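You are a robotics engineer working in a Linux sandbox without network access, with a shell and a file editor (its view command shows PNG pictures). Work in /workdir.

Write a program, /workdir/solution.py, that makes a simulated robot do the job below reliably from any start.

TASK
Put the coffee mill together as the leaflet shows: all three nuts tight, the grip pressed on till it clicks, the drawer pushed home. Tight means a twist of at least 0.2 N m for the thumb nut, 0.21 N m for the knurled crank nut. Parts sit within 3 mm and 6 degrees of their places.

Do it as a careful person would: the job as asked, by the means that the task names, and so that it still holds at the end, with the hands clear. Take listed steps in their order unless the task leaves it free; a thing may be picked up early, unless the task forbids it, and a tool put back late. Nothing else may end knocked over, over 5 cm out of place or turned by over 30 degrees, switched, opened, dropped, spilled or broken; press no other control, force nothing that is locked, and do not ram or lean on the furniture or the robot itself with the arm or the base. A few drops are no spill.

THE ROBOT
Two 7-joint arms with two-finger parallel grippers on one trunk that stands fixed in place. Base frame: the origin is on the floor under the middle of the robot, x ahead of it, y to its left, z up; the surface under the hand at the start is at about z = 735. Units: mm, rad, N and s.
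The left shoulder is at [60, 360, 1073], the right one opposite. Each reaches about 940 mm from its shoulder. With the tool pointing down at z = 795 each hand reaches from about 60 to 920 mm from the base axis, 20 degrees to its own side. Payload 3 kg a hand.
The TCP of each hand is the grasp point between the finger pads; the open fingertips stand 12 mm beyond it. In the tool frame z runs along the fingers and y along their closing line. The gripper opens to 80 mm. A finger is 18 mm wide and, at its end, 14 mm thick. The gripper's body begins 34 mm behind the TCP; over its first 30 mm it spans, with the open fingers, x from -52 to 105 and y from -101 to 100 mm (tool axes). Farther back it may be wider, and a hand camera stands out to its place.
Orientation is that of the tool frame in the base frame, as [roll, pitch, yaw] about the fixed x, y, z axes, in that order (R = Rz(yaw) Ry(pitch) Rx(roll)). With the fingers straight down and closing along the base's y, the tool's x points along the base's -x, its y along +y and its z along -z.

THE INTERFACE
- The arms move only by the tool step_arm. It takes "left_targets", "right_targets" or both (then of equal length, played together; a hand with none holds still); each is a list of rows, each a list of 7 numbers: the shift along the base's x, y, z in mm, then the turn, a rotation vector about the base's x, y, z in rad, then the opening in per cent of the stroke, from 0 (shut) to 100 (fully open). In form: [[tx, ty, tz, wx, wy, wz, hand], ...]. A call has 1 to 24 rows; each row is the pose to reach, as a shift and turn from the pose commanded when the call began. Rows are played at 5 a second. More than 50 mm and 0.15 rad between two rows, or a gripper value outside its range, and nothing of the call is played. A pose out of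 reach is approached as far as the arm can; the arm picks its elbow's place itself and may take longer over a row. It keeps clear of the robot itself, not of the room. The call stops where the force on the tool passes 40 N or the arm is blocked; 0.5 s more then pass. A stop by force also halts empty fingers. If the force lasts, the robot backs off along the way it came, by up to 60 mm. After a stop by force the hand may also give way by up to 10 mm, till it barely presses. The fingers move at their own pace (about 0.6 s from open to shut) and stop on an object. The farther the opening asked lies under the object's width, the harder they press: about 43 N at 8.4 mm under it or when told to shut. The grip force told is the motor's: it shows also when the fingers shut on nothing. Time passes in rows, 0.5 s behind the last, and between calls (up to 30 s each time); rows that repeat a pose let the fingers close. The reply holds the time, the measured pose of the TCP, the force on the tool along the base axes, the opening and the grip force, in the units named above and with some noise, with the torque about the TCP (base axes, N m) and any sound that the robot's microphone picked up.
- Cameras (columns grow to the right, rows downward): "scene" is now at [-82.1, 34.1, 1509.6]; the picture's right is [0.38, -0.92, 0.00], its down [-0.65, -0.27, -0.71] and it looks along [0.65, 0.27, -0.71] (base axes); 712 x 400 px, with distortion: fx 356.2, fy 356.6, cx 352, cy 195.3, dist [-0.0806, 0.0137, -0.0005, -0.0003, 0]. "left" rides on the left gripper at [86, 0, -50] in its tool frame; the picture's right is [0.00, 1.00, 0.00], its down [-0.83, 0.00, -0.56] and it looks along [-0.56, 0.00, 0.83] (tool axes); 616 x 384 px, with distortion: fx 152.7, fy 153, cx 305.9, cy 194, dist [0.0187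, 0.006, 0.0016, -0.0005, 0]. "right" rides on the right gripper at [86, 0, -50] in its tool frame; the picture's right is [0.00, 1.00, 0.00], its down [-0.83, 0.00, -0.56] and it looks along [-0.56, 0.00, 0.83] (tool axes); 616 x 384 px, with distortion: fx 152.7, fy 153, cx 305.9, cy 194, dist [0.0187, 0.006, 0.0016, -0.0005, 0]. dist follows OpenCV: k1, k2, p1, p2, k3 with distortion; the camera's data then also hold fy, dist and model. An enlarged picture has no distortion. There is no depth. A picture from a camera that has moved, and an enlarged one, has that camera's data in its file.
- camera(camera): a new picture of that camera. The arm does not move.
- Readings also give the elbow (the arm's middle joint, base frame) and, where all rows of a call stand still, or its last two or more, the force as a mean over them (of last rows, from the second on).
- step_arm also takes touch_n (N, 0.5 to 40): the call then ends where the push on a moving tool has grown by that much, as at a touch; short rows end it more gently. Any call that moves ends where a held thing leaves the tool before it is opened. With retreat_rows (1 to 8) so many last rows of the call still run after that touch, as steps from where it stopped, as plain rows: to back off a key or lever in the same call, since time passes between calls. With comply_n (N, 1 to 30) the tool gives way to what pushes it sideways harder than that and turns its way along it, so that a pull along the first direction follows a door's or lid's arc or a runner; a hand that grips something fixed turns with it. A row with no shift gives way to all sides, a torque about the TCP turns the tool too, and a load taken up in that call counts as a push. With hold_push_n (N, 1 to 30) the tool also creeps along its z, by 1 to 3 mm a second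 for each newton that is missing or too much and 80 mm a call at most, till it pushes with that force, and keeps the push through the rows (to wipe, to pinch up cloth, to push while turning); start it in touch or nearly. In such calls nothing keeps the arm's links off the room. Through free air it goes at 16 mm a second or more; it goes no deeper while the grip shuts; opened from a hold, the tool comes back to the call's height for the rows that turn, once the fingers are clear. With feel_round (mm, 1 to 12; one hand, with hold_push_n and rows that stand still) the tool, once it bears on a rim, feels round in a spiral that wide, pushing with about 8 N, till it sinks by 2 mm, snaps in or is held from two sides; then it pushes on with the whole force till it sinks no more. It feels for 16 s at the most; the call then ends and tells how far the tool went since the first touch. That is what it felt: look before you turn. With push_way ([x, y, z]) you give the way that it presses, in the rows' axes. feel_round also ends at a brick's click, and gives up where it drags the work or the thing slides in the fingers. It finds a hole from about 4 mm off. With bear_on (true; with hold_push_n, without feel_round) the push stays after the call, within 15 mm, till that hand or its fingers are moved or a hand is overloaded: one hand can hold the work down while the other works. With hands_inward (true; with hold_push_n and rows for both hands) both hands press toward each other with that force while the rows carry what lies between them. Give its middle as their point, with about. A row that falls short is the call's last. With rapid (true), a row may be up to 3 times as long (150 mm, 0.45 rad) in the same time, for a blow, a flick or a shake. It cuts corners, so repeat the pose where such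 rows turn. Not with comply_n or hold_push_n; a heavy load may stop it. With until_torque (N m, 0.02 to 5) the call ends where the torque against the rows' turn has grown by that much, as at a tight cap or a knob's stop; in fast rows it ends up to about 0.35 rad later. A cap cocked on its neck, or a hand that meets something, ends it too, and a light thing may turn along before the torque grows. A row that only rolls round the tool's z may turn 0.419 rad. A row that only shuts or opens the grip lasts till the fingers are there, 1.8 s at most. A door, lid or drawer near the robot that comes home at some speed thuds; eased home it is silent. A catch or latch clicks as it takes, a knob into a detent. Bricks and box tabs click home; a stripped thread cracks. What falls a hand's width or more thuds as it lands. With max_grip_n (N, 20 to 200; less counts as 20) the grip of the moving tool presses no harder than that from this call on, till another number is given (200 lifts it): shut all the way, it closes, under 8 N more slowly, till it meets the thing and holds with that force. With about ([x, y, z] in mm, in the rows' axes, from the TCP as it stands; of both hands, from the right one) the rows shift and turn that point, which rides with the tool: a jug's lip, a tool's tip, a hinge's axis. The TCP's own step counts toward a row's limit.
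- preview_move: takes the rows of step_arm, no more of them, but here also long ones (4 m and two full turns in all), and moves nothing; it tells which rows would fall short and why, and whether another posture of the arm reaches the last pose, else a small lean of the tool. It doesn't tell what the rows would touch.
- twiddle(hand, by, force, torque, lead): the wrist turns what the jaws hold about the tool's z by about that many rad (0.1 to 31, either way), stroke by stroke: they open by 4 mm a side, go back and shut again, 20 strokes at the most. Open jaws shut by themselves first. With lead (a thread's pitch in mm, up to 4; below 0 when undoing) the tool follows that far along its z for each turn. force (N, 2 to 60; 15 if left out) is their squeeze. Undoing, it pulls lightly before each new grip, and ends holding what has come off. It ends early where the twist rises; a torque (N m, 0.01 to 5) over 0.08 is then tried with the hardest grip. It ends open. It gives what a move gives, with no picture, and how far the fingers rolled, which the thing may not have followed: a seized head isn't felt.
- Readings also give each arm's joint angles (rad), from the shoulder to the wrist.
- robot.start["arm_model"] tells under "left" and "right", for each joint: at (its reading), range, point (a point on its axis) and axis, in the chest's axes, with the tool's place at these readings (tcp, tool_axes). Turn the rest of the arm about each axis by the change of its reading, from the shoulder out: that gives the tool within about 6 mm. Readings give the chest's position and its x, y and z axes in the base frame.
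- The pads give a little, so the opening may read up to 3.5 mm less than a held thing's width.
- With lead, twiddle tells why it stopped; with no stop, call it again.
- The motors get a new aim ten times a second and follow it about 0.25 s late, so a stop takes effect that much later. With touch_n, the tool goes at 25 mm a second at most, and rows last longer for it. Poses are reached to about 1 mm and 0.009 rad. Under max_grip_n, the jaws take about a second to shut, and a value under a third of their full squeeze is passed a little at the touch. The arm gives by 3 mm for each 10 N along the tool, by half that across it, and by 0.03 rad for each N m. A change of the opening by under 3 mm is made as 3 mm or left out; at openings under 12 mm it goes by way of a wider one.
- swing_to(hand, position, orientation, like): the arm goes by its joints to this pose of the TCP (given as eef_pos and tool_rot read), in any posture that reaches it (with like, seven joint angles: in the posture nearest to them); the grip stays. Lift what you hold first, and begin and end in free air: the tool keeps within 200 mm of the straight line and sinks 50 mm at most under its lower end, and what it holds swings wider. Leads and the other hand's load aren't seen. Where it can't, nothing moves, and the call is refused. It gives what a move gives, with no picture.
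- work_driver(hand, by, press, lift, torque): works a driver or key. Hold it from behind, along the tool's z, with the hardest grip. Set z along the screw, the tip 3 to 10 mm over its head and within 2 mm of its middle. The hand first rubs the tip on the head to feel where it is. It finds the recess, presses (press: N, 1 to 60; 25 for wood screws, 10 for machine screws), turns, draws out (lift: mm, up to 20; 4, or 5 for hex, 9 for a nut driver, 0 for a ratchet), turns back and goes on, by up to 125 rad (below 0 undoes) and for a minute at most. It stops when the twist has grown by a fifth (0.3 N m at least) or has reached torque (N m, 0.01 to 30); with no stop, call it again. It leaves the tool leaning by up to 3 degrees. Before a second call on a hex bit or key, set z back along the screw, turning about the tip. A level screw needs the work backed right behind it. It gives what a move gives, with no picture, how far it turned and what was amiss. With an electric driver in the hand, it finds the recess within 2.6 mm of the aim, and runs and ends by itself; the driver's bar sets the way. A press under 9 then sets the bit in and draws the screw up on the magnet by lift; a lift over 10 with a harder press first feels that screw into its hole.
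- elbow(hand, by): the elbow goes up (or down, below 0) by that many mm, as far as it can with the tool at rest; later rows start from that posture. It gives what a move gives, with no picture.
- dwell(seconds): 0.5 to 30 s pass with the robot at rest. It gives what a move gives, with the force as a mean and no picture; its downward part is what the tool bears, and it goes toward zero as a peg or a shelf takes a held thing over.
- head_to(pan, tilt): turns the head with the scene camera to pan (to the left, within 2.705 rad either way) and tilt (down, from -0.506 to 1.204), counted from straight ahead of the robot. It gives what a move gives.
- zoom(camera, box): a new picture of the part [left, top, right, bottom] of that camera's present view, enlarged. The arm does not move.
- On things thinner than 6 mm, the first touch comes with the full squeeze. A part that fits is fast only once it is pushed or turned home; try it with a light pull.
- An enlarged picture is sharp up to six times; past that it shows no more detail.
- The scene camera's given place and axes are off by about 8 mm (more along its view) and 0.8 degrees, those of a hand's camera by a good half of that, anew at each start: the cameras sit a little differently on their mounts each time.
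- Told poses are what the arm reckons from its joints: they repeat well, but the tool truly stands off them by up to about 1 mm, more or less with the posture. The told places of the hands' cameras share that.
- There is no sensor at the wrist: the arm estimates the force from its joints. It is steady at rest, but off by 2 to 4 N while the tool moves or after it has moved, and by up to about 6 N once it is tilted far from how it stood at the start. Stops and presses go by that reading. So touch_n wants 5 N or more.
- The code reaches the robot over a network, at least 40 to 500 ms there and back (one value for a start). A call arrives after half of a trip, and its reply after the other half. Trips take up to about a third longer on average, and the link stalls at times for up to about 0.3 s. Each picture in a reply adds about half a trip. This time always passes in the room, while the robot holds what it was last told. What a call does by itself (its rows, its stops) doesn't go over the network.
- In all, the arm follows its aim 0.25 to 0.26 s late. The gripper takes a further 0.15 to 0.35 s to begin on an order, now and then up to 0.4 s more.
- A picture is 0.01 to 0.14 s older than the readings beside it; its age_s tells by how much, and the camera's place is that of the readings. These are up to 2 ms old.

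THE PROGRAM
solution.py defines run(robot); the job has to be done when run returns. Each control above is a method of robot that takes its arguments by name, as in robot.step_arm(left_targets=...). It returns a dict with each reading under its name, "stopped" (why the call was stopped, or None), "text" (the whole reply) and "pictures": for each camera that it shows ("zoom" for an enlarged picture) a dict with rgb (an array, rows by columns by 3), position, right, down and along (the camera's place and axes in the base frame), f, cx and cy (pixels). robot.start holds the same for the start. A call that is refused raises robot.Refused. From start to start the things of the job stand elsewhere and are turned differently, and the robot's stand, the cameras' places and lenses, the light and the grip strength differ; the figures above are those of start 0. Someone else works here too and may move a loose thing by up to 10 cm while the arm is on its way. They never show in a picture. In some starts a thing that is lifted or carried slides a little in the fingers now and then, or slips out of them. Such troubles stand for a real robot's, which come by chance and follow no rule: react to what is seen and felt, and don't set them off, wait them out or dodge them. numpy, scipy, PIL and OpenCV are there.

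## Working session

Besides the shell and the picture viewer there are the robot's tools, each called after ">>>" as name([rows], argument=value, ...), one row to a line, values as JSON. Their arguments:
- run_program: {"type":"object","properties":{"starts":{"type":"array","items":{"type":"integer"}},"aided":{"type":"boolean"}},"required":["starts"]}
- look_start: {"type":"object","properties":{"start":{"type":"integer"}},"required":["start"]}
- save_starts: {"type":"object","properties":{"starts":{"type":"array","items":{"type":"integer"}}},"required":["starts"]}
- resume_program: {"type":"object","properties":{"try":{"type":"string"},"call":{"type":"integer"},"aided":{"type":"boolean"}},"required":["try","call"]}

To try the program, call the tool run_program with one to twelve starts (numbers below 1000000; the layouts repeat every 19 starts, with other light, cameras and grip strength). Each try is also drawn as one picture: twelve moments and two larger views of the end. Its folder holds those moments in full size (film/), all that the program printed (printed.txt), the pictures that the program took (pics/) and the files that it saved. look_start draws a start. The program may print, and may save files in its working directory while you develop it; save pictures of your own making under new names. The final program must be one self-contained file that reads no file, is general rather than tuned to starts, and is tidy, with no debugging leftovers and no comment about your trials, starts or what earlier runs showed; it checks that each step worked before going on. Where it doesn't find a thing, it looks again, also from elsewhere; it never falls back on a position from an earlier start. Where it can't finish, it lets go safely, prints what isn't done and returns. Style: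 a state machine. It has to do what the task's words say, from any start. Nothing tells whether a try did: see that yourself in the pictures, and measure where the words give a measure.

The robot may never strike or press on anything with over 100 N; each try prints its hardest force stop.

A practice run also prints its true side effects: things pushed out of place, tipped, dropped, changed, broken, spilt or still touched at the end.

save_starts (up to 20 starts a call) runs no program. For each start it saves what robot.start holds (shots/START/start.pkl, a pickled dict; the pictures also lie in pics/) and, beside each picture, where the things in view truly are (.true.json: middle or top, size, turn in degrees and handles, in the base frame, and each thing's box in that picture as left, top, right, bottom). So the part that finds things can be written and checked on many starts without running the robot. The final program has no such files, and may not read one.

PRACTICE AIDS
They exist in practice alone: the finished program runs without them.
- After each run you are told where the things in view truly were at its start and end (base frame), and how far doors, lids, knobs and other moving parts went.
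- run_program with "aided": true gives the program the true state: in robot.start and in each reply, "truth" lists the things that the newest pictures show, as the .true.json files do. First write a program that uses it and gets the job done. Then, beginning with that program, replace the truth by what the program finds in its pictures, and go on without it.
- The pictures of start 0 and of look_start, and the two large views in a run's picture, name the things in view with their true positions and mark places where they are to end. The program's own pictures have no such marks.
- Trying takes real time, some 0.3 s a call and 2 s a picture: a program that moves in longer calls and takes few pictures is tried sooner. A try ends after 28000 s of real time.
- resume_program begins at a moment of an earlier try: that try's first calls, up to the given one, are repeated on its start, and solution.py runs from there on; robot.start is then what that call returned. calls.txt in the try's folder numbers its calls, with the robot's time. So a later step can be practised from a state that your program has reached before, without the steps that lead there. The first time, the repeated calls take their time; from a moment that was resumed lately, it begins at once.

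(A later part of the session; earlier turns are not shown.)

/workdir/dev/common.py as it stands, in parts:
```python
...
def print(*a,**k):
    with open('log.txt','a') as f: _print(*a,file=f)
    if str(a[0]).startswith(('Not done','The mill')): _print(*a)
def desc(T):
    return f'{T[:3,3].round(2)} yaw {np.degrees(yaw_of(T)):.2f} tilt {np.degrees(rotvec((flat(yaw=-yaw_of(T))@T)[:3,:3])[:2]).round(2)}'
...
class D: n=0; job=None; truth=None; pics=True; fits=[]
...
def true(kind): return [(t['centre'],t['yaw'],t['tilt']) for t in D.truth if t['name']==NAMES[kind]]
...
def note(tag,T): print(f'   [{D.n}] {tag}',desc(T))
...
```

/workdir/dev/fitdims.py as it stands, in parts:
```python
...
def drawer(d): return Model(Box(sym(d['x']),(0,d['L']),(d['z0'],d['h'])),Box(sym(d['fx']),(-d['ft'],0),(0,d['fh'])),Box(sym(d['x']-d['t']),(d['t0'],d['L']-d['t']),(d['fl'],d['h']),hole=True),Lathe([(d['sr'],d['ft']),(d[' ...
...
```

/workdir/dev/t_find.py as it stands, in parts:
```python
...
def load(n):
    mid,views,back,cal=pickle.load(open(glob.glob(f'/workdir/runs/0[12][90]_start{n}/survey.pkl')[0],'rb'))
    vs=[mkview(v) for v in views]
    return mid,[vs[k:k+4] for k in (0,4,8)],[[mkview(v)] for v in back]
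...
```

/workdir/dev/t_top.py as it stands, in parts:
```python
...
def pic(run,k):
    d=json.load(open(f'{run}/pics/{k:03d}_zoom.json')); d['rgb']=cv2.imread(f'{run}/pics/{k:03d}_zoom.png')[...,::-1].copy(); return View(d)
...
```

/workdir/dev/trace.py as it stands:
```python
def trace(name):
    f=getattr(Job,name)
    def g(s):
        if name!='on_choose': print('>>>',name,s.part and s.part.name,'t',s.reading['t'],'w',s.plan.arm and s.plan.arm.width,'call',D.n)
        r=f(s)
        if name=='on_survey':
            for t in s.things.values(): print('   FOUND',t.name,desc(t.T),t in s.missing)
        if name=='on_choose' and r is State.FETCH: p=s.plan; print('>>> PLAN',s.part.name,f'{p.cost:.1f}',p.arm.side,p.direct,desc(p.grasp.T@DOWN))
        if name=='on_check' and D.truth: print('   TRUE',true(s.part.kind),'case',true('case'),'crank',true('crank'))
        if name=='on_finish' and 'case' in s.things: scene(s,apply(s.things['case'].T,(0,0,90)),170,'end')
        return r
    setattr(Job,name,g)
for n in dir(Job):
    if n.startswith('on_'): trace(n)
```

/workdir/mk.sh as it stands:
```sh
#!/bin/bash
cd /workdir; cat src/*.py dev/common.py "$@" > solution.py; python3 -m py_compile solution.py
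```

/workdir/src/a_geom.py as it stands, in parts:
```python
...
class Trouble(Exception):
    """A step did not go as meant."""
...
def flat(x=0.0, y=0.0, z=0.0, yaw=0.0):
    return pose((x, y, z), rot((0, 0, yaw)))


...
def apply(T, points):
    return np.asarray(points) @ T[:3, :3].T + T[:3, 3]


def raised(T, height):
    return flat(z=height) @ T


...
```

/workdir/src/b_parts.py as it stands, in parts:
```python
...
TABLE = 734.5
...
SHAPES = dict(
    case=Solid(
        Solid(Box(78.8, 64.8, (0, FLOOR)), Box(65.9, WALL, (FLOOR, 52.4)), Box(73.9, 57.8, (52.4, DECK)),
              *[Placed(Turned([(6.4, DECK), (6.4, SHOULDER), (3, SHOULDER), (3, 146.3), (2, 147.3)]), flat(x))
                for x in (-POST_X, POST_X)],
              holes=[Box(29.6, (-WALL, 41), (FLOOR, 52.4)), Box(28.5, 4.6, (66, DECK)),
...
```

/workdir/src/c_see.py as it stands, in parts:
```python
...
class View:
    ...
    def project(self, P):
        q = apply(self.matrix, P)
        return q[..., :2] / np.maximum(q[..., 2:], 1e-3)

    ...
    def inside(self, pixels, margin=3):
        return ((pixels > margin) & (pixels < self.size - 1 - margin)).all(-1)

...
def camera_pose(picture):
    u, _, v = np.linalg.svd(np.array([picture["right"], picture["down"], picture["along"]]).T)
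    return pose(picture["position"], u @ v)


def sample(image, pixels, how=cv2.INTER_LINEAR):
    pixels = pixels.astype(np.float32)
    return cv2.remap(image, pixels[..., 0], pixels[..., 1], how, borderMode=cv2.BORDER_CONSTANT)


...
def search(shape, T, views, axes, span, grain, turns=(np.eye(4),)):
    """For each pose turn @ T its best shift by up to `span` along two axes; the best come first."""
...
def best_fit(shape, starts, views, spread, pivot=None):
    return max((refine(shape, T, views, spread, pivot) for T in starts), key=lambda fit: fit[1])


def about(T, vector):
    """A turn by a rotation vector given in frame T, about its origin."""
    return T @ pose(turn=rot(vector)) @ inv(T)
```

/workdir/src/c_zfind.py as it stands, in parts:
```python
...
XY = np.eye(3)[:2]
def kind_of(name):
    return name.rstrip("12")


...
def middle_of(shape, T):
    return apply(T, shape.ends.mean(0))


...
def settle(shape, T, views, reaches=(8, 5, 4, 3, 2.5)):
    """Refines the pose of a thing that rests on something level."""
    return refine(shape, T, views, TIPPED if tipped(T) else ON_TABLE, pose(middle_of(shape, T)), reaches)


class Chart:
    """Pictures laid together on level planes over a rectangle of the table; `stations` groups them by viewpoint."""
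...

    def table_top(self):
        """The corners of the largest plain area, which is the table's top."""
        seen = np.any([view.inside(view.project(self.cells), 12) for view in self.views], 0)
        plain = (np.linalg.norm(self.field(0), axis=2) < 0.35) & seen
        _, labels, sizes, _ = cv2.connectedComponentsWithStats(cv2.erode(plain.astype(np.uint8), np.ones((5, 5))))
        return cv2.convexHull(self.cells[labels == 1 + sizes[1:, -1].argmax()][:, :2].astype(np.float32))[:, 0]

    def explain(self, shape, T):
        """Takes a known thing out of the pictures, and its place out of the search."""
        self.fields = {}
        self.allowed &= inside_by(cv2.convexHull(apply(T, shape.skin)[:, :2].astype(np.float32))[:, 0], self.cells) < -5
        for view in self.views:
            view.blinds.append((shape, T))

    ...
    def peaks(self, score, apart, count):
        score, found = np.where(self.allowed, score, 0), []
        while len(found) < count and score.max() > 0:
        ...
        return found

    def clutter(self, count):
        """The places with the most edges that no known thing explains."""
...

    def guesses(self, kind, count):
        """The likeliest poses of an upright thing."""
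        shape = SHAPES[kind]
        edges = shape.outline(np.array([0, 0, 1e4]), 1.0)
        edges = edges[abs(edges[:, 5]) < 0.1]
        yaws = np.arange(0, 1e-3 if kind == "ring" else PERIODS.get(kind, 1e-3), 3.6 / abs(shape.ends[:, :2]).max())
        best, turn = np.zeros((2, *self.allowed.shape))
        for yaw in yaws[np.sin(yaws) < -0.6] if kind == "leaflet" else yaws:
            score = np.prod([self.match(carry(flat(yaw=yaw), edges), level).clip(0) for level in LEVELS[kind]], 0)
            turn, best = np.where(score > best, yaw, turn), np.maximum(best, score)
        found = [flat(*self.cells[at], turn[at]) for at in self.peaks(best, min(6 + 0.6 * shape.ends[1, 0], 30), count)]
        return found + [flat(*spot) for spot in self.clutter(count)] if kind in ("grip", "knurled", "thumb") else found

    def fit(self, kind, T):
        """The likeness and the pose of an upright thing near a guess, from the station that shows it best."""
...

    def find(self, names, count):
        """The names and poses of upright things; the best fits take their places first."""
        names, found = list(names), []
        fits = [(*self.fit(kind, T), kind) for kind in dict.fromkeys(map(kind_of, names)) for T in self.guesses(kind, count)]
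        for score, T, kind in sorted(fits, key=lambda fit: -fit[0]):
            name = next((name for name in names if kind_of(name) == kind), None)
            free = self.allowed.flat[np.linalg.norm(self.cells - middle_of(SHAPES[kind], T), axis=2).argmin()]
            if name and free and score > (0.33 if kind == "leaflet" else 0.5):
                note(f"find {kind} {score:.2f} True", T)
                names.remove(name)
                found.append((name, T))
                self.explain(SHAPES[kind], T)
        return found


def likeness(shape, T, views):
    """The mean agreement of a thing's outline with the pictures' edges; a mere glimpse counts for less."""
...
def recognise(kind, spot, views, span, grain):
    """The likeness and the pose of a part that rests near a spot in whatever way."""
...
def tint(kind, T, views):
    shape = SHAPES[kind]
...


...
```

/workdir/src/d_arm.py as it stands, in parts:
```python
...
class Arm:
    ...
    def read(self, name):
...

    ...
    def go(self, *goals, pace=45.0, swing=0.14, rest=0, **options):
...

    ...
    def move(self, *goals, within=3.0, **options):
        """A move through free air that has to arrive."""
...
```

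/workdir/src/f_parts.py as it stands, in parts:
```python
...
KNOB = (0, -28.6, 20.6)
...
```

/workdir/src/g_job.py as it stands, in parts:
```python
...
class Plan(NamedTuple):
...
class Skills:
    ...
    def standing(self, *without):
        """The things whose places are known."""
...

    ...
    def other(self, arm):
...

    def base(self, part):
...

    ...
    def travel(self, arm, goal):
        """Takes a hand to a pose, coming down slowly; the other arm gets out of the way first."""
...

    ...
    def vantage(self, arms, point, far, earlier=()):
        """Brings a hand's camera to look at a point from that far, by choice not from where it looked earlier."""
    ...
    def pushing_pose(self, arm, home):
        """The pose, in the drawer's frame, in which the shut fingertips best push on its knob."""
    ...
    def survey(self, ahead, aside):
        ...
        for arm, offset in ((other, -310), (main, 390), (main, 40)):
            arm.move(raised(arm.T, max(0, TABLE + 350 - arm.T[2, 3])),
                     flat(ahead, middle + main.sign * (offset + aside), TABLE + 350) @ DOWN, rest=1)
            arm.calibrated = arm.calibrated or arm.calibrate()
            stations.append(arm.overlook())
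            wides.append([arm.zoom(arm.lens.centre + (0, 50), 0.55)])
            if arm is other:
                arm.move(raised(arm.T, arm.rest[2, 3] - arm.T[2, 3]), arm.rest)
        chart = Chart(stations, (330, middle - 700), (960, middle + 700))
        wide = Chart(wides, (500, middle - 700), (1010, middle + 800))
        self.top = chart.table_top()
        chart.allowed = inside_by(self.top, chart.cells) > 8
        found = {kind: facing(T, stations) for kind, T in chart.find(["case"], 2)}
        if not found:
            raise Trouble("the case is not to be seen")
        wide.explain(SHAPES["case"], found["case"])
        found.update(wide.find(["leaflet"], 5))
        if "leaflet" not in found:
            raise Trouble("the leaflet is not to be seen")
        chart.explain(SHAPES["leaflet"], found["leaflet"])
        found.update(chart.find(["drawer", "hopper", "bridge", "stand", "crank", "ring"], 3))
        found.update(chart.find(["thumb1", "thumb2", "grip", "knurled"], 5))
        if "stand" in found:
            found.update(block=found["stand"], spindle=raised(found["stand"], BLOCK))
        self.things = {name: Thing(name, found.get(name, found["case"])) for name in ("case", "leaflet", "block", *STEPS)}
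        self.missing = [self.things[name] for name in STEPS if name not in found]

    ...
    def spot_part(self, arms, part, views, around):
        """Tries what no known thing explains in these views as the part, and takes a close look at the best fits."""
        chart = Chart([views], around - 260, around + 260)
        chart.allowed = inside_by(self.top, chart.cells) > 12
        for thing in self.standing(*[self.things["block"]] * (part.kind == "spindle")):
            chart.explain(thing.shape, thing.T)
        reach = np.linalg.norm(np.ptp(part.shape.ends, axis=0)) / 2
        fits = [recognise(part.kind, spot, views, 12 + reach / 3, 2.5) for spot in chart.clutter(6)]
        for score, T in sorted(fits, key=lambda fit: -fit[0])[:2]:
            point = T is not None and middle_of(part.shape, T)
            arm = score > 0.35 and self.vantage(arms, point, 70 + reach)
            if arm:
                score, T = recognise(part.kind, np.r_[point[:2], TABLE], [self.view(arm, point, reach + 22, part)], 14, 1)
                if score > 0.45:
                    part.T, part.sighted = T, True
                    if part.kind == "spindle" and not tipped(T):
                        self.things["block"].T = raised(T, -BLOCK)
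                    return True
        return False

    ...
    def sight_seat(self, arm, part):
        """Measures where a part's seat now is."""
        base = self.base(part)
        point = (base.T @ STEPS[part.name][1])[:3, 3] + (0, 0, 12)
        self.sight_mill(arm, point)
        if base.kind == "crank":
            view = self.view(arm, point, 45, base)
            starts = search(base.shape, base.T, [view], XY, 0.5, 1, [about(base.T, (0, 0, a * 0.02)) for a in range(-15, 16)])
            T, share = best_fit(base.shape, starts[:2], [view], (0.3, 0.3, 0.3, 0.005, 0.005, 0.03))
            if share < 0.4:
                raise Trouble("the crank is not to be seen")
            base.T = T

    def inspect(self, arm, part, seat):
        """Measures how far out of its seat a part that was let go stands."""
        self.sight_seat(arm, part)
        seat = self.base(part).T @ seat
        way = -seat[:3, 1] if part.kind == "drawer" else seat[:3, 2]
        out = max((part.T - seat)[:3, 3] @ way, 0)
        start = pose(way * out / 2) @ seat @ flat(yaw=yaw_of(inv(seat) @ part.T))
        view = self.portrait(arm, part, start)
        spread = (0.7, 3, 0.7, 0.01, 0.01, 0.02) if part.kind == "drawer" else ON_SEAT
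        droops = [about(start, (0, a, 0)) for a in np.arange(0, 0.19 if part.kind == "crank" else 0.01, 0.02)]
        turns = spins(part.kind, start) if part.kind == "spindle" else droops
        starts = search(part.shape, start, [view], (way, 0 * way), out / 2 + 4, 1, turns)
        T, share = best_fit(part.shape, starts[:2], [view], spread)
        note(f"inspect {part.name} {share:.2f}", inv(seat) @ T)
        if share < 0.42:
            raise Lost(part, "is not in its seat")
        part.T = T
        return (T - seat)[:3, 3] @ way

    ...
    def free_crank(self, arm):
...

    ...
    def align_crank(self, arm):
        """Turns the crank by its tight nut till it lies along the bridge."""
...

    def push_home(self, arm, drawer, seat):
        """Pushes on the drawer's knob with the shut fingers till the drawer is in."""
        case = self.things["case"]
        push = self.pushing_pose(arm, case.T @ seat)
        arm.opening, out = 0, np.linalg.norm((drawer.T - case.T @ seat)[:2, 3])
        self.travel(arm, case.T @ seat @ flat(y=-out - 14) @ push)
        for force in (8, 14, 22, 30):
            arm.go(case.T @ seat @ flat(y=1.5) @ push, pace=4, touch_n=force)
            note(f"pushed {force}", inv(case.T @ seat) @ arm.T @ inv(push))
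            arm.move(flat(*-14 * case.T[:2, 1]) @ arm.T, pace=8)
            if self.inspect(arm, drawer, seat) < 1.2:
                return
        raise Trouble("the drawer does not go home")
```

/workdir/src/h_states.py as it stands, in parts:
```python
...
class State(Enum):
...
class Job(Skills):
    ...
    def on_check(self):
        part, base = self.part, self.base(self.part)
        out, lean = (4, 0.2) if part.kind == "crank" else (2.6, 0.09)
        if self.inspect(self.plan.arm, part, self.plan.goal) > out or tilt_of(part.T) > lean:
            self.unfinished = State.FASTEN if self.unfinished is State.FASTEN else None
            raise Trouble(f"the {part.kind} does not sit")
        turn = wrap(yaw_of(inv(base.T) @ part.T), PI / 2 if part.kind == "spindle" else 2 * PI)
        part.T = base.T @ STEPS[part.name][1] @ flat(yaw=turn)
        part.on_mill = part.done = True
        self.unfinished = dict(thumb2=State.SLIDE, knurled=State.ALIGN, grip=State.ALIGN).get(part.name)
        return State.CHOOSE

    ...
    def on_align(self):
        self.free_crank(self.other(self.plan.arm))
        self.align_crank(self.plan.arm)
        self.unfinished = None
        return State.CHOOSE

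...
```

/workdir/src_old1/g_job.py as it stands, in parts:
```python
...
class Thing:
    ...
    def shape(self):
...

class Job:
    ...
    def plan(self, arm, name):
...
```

View /tmp/m.png

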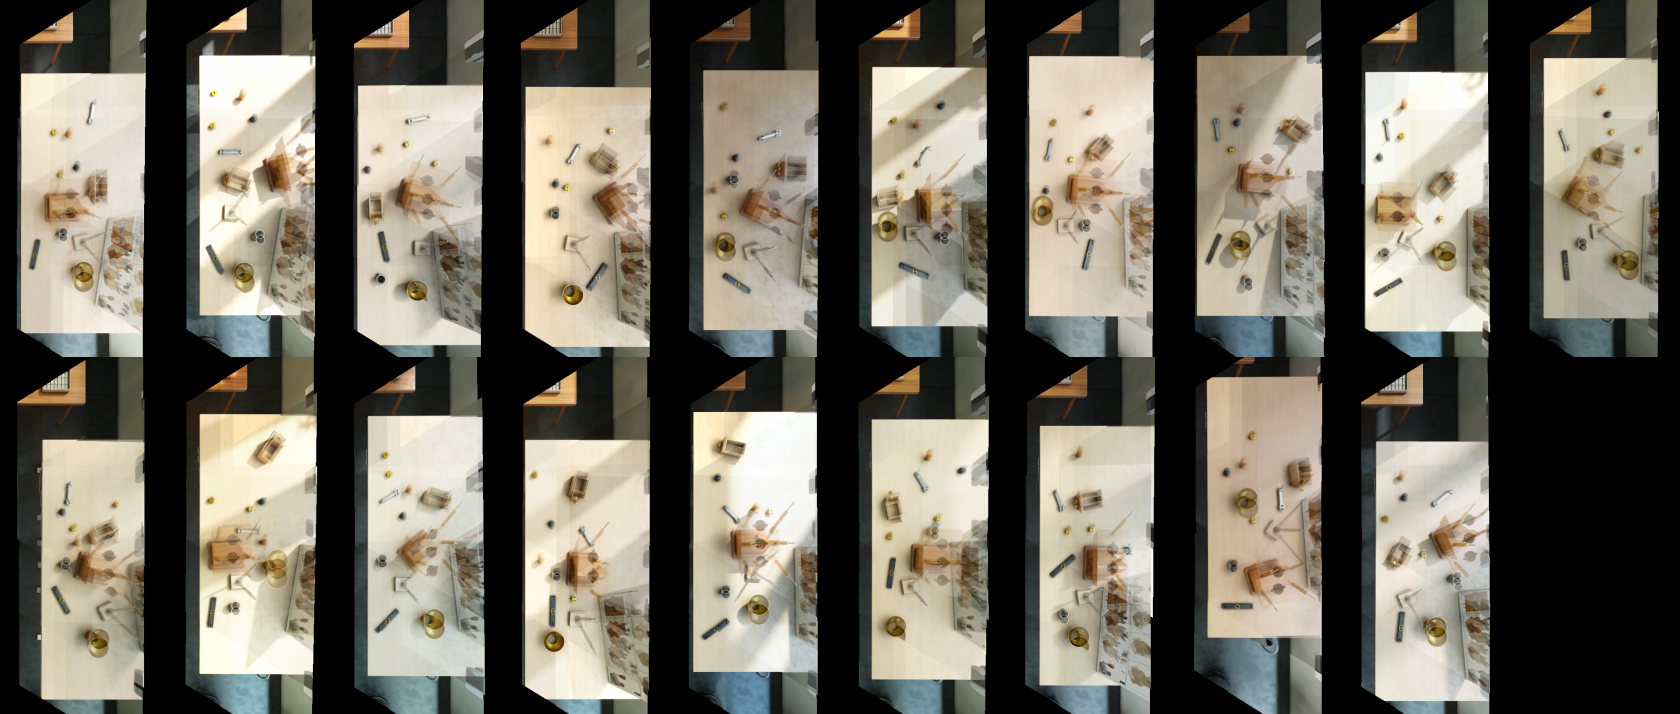

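```bash
cd /workdir && python3 - <<'EOF'
p='src/c_zfind.py'; s=open(p).read()
old=s[s.index('    def table_top(self):'):s.index('    def explain(')]
new='''    def table_top(self):
        """The corners of the table's top, as far as it is seen: it lies between the sharpest steps in lightness."""
        light = np.max([sample(view.image, view.project(self.cells)).sum(2) for view in self.views], 0)
        ends = []
        for k, places in enumerate((self.cells[0, :, 0], self.cells[:, 0, 1])):
            profile = np.pad(np.median(light, k), 3)
            steps, half = profile[6:] - profile[:-6], len(places) // 2
            ends.append((places[steps[:half].argmax()] + 10, places[half + steps[half:].argmin()] - 10))
        return np.array(list(product(*ends)))[[0, 1, 3, 2]]

'''
s=s.replace(old,new)
s=s.replace('''        found = [flat(*self.cells[at], turn[at]) for at in self.peaks(best, min(6 + 0.6 * shape.ends[1, 0], 30), count)]
        return found + [flat(*spot) for spot in self.clutter(count)] if kind in ("grip", "knurled", "thumb") else found
''','''        found = [flat(*self.cells[at], turn[at]) for at in self.peaks(best, min(6 + 0.6 * shape.ends[1, 0], 30), count)]
        return found + [flat(*spot) for spot in self.clutter(count)] if kind in ("grip", "knurled", "thumb") else found
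''')
open(p,'w').write(s)

p='src/g_job.py'; s=open(p).read()
s=s.replace("chart = Chart(stations, (330, middle - 700), (960, middle + 700))","chart = Chart(stations, (320, middle - 780), (960, middle + 780))")
old=s[s.index('    def push_home('):]
new='''    def push_home(self, arm, drawer, seat):
        """Pushes on the drawer's knob with the shut fingers till the drawer is in."""
        case = self.things["case"]
        for force in (7, 14, 25):
            home = case.T @ seat
            push = self.pushing_pose(arm, home)
            start = home @ flat(y=-np.linalg.norm((drawer.T - home)[:2, 3]) - 14) @ push
            arm.opening = 0
            self.travel(arm, start)
            arm.go(home @ flat(y=0.3 * force) @ push, pace=4, touch_n=force)
            note(f"pushed {force}", inv(home) @ arm.T @ inv(push))
            arm.move(start, raised(start, 45), pace=12)
            self.vantage([arm], apply(home, KNOB), 150)
            if self.inspect(arm, drawer, seat) < 1.5:
                return
        raise Trouble("the drawer does not go home")
'''
s=s.replace(old,new)
old=s[s.index('        if base.kind == "crank":\n            view = self.view(arm, point, 45, base)'):s.index('    def inspect(')]
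new='''        if base.kind == "crank" or part.kind == "crank" and arm.load:
            radius, step = (45, 0.02) if base.kind == "crank" else (17, 0.05)
            view = self.view(arm, point, radius, base)
            starts = search(base.shape, base.T, [view], XY, 0.5, 0.5, [about(base.T, (0, 0, a * step)) for a in range(-15, 16)])
            T, share = best_fit(base.shape, starts[:3], [view], (0.3, 0.3, 0.3, 0.005, 0.005, 1.5 * step))
            if share < 0.4:
                raise Trouble(f"the {base.kind} is not to be seen")
            base.T = T

'''
s=s.replace(old,new)
open(p,'w').write(s)
EOF
cat > /tmp/t.py <<'EOF'
exec(open('/workdir/dev/t_top.py').read().split("if __name__=='__main__':\n    run")[0])
for n in range(19):
    mid,st,back=load(n); mid=mid[1]
    c=Chart(st,(320,mid-780),(960,mid+780)); t=c.table_top(); print(n,t.min(0),t.max(0),np.ptp(t,axis=0),end=' | ')
st=[[pic('runs/034_start19',k) for k in ks] for ks in ((6,8,9,10),(20,21,22,23),(27,28,29,30))]
print(Chart(st,(320,408-780),(960,408+780)).table_top())
EOF
python3 /tmp/t.py
```

```text
0 [ 356.   -163.74] [ 930.   1100.26] [ 574. 1264.] | 1 [ 412.   -263.37] [ 942.   1082.63] [ 530. 1346.] | 2 [ 360.   -212.63] [940.   993.37] [ 580. 1206.] | 3 [ 358.   -204.81] [940.   987.19] [ 582. 1192.] | 4 [ 410.   -257.07] [ 940.   1010.93] [ 530. 1268.] | 5 [ 410.   -260.47] [942.   959.53] [ 532. 1220.] | 6 [ 360.   -207.57] [ 934.   1130.43] [ 574. 1338.] | 7 [ 360.   -207.64] [ 944.   1130.36] [ 584. 1338.] | 8 [ 358.   -213.16] [ 936.   1010.84] [ 578. 1224.] | 9 [ 410.   -264.25] [ 942.   1071.75] [ 532. 1336.] | 10 [ 458.   -261.87] [928.   952.13] [ 470. 1214.] | 11 [ 412.   -260.12] [ 944.   1073.88] [ 532. 1334.] | 12 [ 414.   -261.18] [ 944.   1066.82] [ 530. 1328.] | 13 [ 358.   -112.81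] [ 934.   1101.19] [ 576. 1214.] | 14 [ 358.   -208.03] [ 932.   1133.97] [ 574. 1342.] | 15 [ 410.   -259.17] [944.   960.83] [ 534. 1220.] | 16 [ 414.   -155.85] [ 938.   1122.15] [ 524. 1278.] | 17 [  410.   -1061.57] [936.   164.43] [ 526. 1226.] | 18 [ 408.   -259.53] [938.   946.47] [ 530. 1206.] | [[ 350. -156.]
 [ 350. 1176.]
 [ 940. 1176.]
 [ 940. -156.]]
```

```bash
cd /workdir && python3 - <<'EOF'
p='src/c_zfind.py'; s=open(p).read()
s=s.replace('''        ends = []
        for k, places in enumerate((self.cells[0, :, 0], self.cells[:, 0, 1])):
            profile = np.pad(np.median(light, k), 3)
''','''        light[light == 0] = 0.4 * np.median(light)
        ends = []
        for k, places in enumerate((self.cells[0, :, 0], self.cells[:, 0, 1])):
            profile = np.pad(np.percentile(light, 70, k), 3, constant_values=0.4 * np.median(light))
''')
open(p,'w').write(s)
EOF
python3 /tmp/t.py
```

```text
0 [ 360.   -163.74] [ 936.   1100.26] [ 576. 1264.] | 1 [ 412.   -261.37] [948.   958.63] [ 536. 1220.] | 2 [ 364.   -212.63] [940.   989.37] [ 576. 1202.] | 3 [ 358.   -208.81] [940.   983.19] [ 582. 1192.] | 4 [ 408.   -261.07] [ 940.   1010.93] [ 532. 1272.] | 5 [ 412.   -260.47] [942.   955.53] [ 530. 1216.] | 6 [ 360.   -211.57] [ 940.   1132.43] [ 580. 1344.] | 7 [ 360.   -211.64] [ 944.   1006.36] [ 584. 1218.] | 8 [ 360.   -213.16] [ 936.   1008.84] [ 576. 1222.] | 9 [ 412.   -258.25] [938.   961.75] [ 526. 1220.] | 10 [ 456.   -263.87] [928.   952.13] [ 472. 1216.] | 11 [ 408.   -260.12] [944.   961.88] [ 536. 1222.] | 12 [ 412.   -263.18] [948.   962.82] [ 536. 1226.] | 13 [ 358.   -112.81] [ 934.   1105.19] [ 576. 1218.] | 14 [ 360.   -212.03] [ 932.   1011.97] [ 572. 1224.] | 15 [ 414.   -259.17] [944.   962.83] [ 530. 1222.] | 16 [ 414.   -155.85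] [ 938.   1118.15] [ 524. 1274.] | 17 [  410.   -1057.57] [938.   164.43] [ 528. 1222.] | 18 [ 408.   -259.53] [936.   946.47] [ 528. 1206.] | [[ 354. -156.]
 [ 354. 1064.]
 [ 940. 1064.]
 [ 940. -156.]]
```

```bash
cd /workdir && python3 - <<'EOF'
p='src/c_zfind.py'; s=open(p).read()
old=s[s.index('        light[light == 0] = 0.4'):s.index('            steps, half = profile')]
new='''        dim, ends = 0.4 * np.median(light), []
        light[light == 0] = dim
        for strip, places in ((light.T, self.cells[0, :, 0]), (light[:, :light.shape[1] // 2], self.cells[:, 0, 1])):
            profile = np.pad(np.percentile(strip, 70, 1), 3, constant_values=dim)
'''
s=s.replace(old,new)
open(p,'w').write(s)
EOF
python3 /tmp/t.py
```

```text
0 [ 360.   -159.74] [ 936.   1062.26] [ 576. 1222.] | 1 [ 412.   -263.37] [948.   952.63] [ 536. 1216.] | 2 [ 364.   -208.63] [940.   993.37] [ 576. 1202.] | 3 [ 358.   -204.81] [940.   985.19] [ 582. 1190.] | 4 [ 408.   -261.07] [940.   952.93] [ 532. 1214.] | 5 [ 412.   -260.47] [942.   955.53] [ 530. 1216.] | 6 [ 360.   -211.57] [ 940.   1012.43] [ 580. 1224.] | 7 [ 360.   -209.64] [ 944.   1010.36] [ 584. 1220.] | 8 [ 360.   -213.16] [ 936.   1010.84] [ 576. 1224.] | 9 [ 412.   -264.25] [938.   961.75] [ 526. 1226.] | 10 [ 456.   -263.87] [928.   952.13] [ 472. 1216.] | 11 [ 408.   -262.12] [944.   959.88] [ 536. 1222.] | 12 [ 412.   -261.18] [948.   962.82] [ 536. 1224.] | 13 [ 358.   -112.81] [ 934.   1105.19] [ 576. 1218.] | 14 [ 360.   -208.03] [ 932.   1011.97] [ 572. 1220.] | 15 [ 414.   -259.17] [944.   954.83] [ 530. 1214.] | 16 [ 414.   -161.85] [ 938.   1052.15] [ 524. 1214.] | 17 [  410.   -1057.57] [938.   156.43] [ 528. 1214.] | 18 [ 408.   -261.53] [936.   946.47] [ 528. 1208.] | [[ 354. -162.]
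 [ 354. 1058.]
 [ 940. 1058.]
 [ 940. -162.]]
```

```bash
cd /workdir && grep "recognise" runs/034_start19/log.txt | awk '{k=$1; if($4>m[k]){m[k]=$4; l[k]=$0}; n[k]++} END{for(k in m) print n[k], l[k]}' | sort -t'[' -k2 -n | cut -c1-130
```

```text
24    [33] recognise hopper 0.56 0.56 [ 0.01 -0.   -0.01] lean 62 [415.8  495.21 759.59] yaw -179.52 tilt [ 0.16 62.08]
4    [36] recognise hopper 0.21 0.21 [ 0.02  0.   -0.  ] lean 71 [368.03 493.38 762.9 ] yaw 33.67 tilt [-0.09 71.31]
4    [39] recognise hopper 0.23 0.23 [-0.03  0.02  0.02] lean 180 [699.44 371.92 779.52] yaw 48.05 tilt [164.16 -73.34]
24    [44] recognise hopper 0.31 0.31 [-0.64  0.18  0.27] lean 68 [626.14 380.75 761.66] yaw -2.21 tilt [ 0.19 67.96]
24    [49] recognise hopper 0.63 0.63 [ 0.29 -0.   -0.  ] lean 73 [410.21 612.28 763.37] yaw 179.85 tilt [-0.2  72.62]
4    [52] recognise hopper 0.23 0.23 [ 0.3  -0.02 -0.06] lean 70 [407.64 600.87 762.33] yaw 174.55 tilt [ 0.16 69.82]
4    [54] recognise hopper 0.21 0.21 [0.16 0.03 0.03] lean 68 [409.69 645.52 761.59] yaw 164.15 tilt [-0.1  67.71]
24    [60] recognise hopper 0.57 0.57 [-0.4   0.02  0.06] lean 69 [705.3  678.68 761.95] yaw 12.79 tilt [ 0.13 68.73]
4    [63] recognise hopper 0.31 0.31 [-0.3   0.02  0.04] lean 69 [711.27 692.8  761.93] yaw 13.05 tilt [-0.13 68.55]
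4    [66] recognise hopper 0.31 0.31 [-0.37 -0.01 -0.02] lean 67 [372.35 662.96 761.54] yaw 11.71 tilt [-0.02 67.46]
24    [72] recognise hopper 0.63 0.63 [0.3  0.   0.01] lean 68 [411.49 635.84 761.64] yaw -179.70 tilt [ 0.16 67.8 ]
4    [76] recognise hopper 0.31 0.31 [0.41 0.03 0.06] lean 69 [358.68 644.47 761.85] yaw 15.79 tilt [-0.04 68.68]
4    [78] recognise hopper 0.39 0.39 [0.45 0.07 0.08] lean 69 [356.32 660.45 762.1 ] yaw 12.05 tilt [-0.05 69.09]
24    [85] recognise hopper 0.18 0.18 [ 0.05 -0.01 -0.01] lean 70 [624.03  -4.37 762.25] yaw 15.27 tilt [-0.07 69.54]
24    [91] recognise hopper 0.46 0.46 [-0.44  0.05  0.09] lean 69 [646.75  67.88 761.94] yaw 7.92 tilt [-0.71 68.65]
4    [94] recognise hopper 0.11 0.11 [-0.01  0.    0.01] lean 67 [685.4   75.35 761.4 ] yaw -145.96 tilt [ 0.06 67.25]
24    [102] recognise hopper 0.24 0.24 [-0.56  0.16  0.17] lean 69 [692.98 364.33 761.87] yaw -167.17 tilt [-0.09 68.69]
24    [107] recognise hopper 0.60 0.60 [-0.38  0.04  0.1 ] lean 70 [719.77 626.04 762.39] yaw 14.53 tilt [ 0.38 69.98]
4    [110] recognise hopper 0.30 0.30 [-0.32  0.01  0.03] lean 69 [725.56 636.86 762.22] yaw 16.79 tilt [ 0.04 69.16]
24    [115] recognise hopper 0.59 0.59 [-0.03 -0.03 -0.07] lean 67 [444.43 657.42 761.5 ] yaw -167.31 tilt [ 0.33 67.48]
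4    [118] recognise hopper 0.27 0.27 [-0.02 -0.02 -0.04] lean 71 [406.5  649.57 762.61] yaw 13.94 tilt [-0.05 70.52]
4    [120] recognise hopper 0.26 0.26 [-0.01 -0.02 -0.05] lean 69 [408.46 649.65 762.  ] yaw 16.95 tilt [-0.13 68.91]
```

```bash
cd /workdir && cat > /tmp/t.py <<'EOF'
exec(open('/workdir/dev/t_find.py').read().split("if __name__")[0])
R={}
for n in range(19):
    mid,st,back=load(n); got,top=pickle.load(open(f'dev/got{n}.pkl','rb'))
    for k,T in got.items():
        k=kind_of(k)
        if k in('leaflet','case','block'): continue
        for s in st:
            vs=[v for v in s if v.inside(v.project(apply(T,SHAPES[k].skin))).mean()>.5]
            if vs and likeness(SHAPES[k],settle(SHAPES[k],T,vs)[0],vs)>.45: R.setdefault(k,[]).append(tint(k,T,vs))
for k,v in R.items(): v=np.array(v); print(k,len(v),v.min(0),np.percentile(v,10,0),np.percentile(v,90,0),v.max(0))
EOF
python3 /tmp/t.py
```

```text
ring 39 [-1.52 -0.04 -0.02] [-1.3  -0.    0.02] [-0.67  0.09  0.12] [-0.46  0.12  0.18]
spindle 38 [-0.52 -0.    0.01] [-0.42  0.01  0.02] [-0.14  0.05  0.09] [-0.06  0.08  0.14]
hopper 36 [-0.85 -0.05 -0.2 ] [-0.72  0.08  0.23] [-0.33  0.21  1.16] [0.13 0.26 1.22]
bridge 37 [-1.13 -0.3  -0.24] [-0.96 -0.23 -0.2 ] [-0.4  -0.13 -0.09] [-0.27 -0.06 -0.06]
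thumb 86 [-1.06 -0.06 -0.06] [-0.76 -0.03  0.13] [0.02 0.15 1.04] [0.14 0.17 1.21]
crank 39 [-0.32 -0.22 -0.26] [-0.21 -0.17 -0.18] [ 0.17 -0.03 -0.05] [ 0.28 -0.02 -0.04]
knurled 40 [-1.39 -0.23 -0.24] [-1.31 -0.18 -0.19] [-0.78 -0.01  0.01] [-0.16  0.06  0.1 ]
grip 41 [-0.83  0.11  0.32] [-0.73  0.2   0.34] [-0.38  0.35  0.51] [-0.19  0.4   0.59]
drawer 45 [-0.44 -0.04 -0.05] [-0.21 -0.01 -0.04] [0.18 0.06 0.1 ] [0.35 0.11 0.19]
```

```bash
cd /workdir && python3 - <<'EOF'
p='src/h_states.py'; s=open(p).read()
s=s.replace("dict(thumb2=State.SLIDE, knurled=State.ALIGN, grip=State.ALIGN)","dict(thumb2=State.SLIDE, knurled=State.ALIGN, drawer=State.ALIGN)")
s=s.replace('''        self.free_crank(self.other(self.plan.arm))
        self.align_crank(self.plan.arm)
''','''        self.free_crank(self.other(self.plan.arm))
        self.plan = Plan(0, min(self.arms, key=lambda arm: np.linalg.norm(arm.shoulder - self.things["case"].middle)))
        self.align_crank(self.plan.arm)
''')
open(p,'w').write(s)
p='src/g_job.py'; s=open(p).read()
s=s.replace('''        fits = [recognise(part.kind, spot, views, 12 + reach / 3, 2.5) for spot in chart.clutter(6)]
''','''        spots = chart.clutter(5) + [middle_of(part.shape, T) * (1, 1, 0) + (0, 0, TABLE)
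                                    for T in chart.guesses("stand" if part.kind == "spindle" else part.kind, 2)]
        fits = [recognise(part.kind, spot, views, 12 + reach / 3, 2.5) for spot in spots]
''')
s=s.replace("for score, T in sorted(fits, key=lambda fit: -fit[0])[:2]:","for score, T in sorted(fits, key=lambda fit: -fit[0])[:3]:")
open(p,'w').write(s)
p='src/c_zfind.py'; s=open(p).read()
s=s.replace('''        found = [flat(*self.cells[at], turn[at]) for at in self.peaks(best, min(6 + 0.6 * shape.ends[1, 0], 30), count)]
        return found + [flat(*spot) for spot in self.clutter(count)] if kind in ("grip", "knurled", "thumb") else found
''','''        return [flat(*self.cells[at], turn[at]) for at in self.peaks(best, min(6 + 0.6 * shape.ends[1, 0], 30), count)]
''')
s=s.replace('''    def find(self, names, count):
        """The names and poses of upright things; the best fits take their places first."""
        names, found = list(names), []
        fits = [(*self.fit(kind, T), kind) for kind in dict.fromkeys(map(kind_of, names)) for T in self.guesses(kind, count)]
''','''    def find(self, names, count, spots=()):
        """The names and poses of upright things, also tried at these spots; the best fits take their places first."""
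        names, found = list(names), []
        fits = [(*self.fit(kind, T), kind) for kind in dict.fromkeys(map(kind_of, names))
                for T in self.guesses(kind, count) + [flat(*spot) for spot in spots]]
''')
open(p,'w').write(s)
p='src/g_job.py'; s=open(p).read()
s=s.replace('''chart.find(["thumb1", "thumb2", "grip", "knurled"], 5))''','''chart.find(["thumb1", "thumb2", "grip", "knurled"], 5, chart.clutter(5)))''')
open(p,'w').write(s)
EOF
cat >> dev/trace.py <<'EOF'
SURV=dict(views=[],back=[])
_ov=Arm.overlook; _zm=Arm.zoom
def pack(a,v): return (v.rgb,v.f,v.centre,v.T,a.T,a.width)
def zoom(a,m,size):
    v=_zm(a,m,size)
    if not a.job.things:
        if size==0.29: SURV['views'].append(pack(a,v))
        if size==0.55:
            SURV['back'].append(pack(a,v))
            if len(SURV['back'])==3: pickle.dump((camera_pose(a.job.robot.start['pictures']['scene']),SURV['views'],SURV['back'],None),open('survey.pkl','wb'))
    elif size==0.29: pickle.dump(pack(a,v),open(f'v{D.n:03d}.pkl','wb'))
    return v
Arm.zoom=zoom
_sp=Job.spot_part
def spot_part(j,arms,part,views,around):
    pickle.dump((part.name,around,j.top,{t.name:t.T for t in j.standing()}),open(f'spot{D.n:03d}.pkl','wb'))
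    if D.truth: print('   SPOT',D.n,part.name,around,'TRUE',true(part.kind))
    r=_sp(j,arms,part,views,around); print('   SPOTTED',r,desc(part.T),part.middle); return r
Job.spot_part=spot_part
EOF
cat > log.sh <<'EOF'
#!/bin/bash
# condensed log of a run folder
for d in "$@"; do echo "== $d"; grep -v "] fit \|TOUCH\|] down\|] stroke\|recognise\|] find\|] seen\|] inspect\|   TRUE\|FOUND.*False\|>>> on_\(fetch\|fit\|check\|fasten\|slide\|align\|survey\|relay\)\|>>> PLAN.*True\|fingers rolled\|the torque grew\|] slid" $d/log.txt | cut -c1-${W:-150} | head -${N:-40}; done
EOF
chmod +x log.sh; python3 dev/t_find.py 3 & python3 dev/t_find.py 11; wait; ./mk.sh dev/trace.py
```

```text
11 ca72 le48 ho79 dr78 br75 cr70 ri69 st68 kn79 th76 gr74 th71 missing [] | le(844,559,-81) 33s
3 ca67 le55 br89 ho86 dr79 ri69 st68 cr64 kn84 th79 th78 gr69 missing [] | le(786,686,-93) 33s
```

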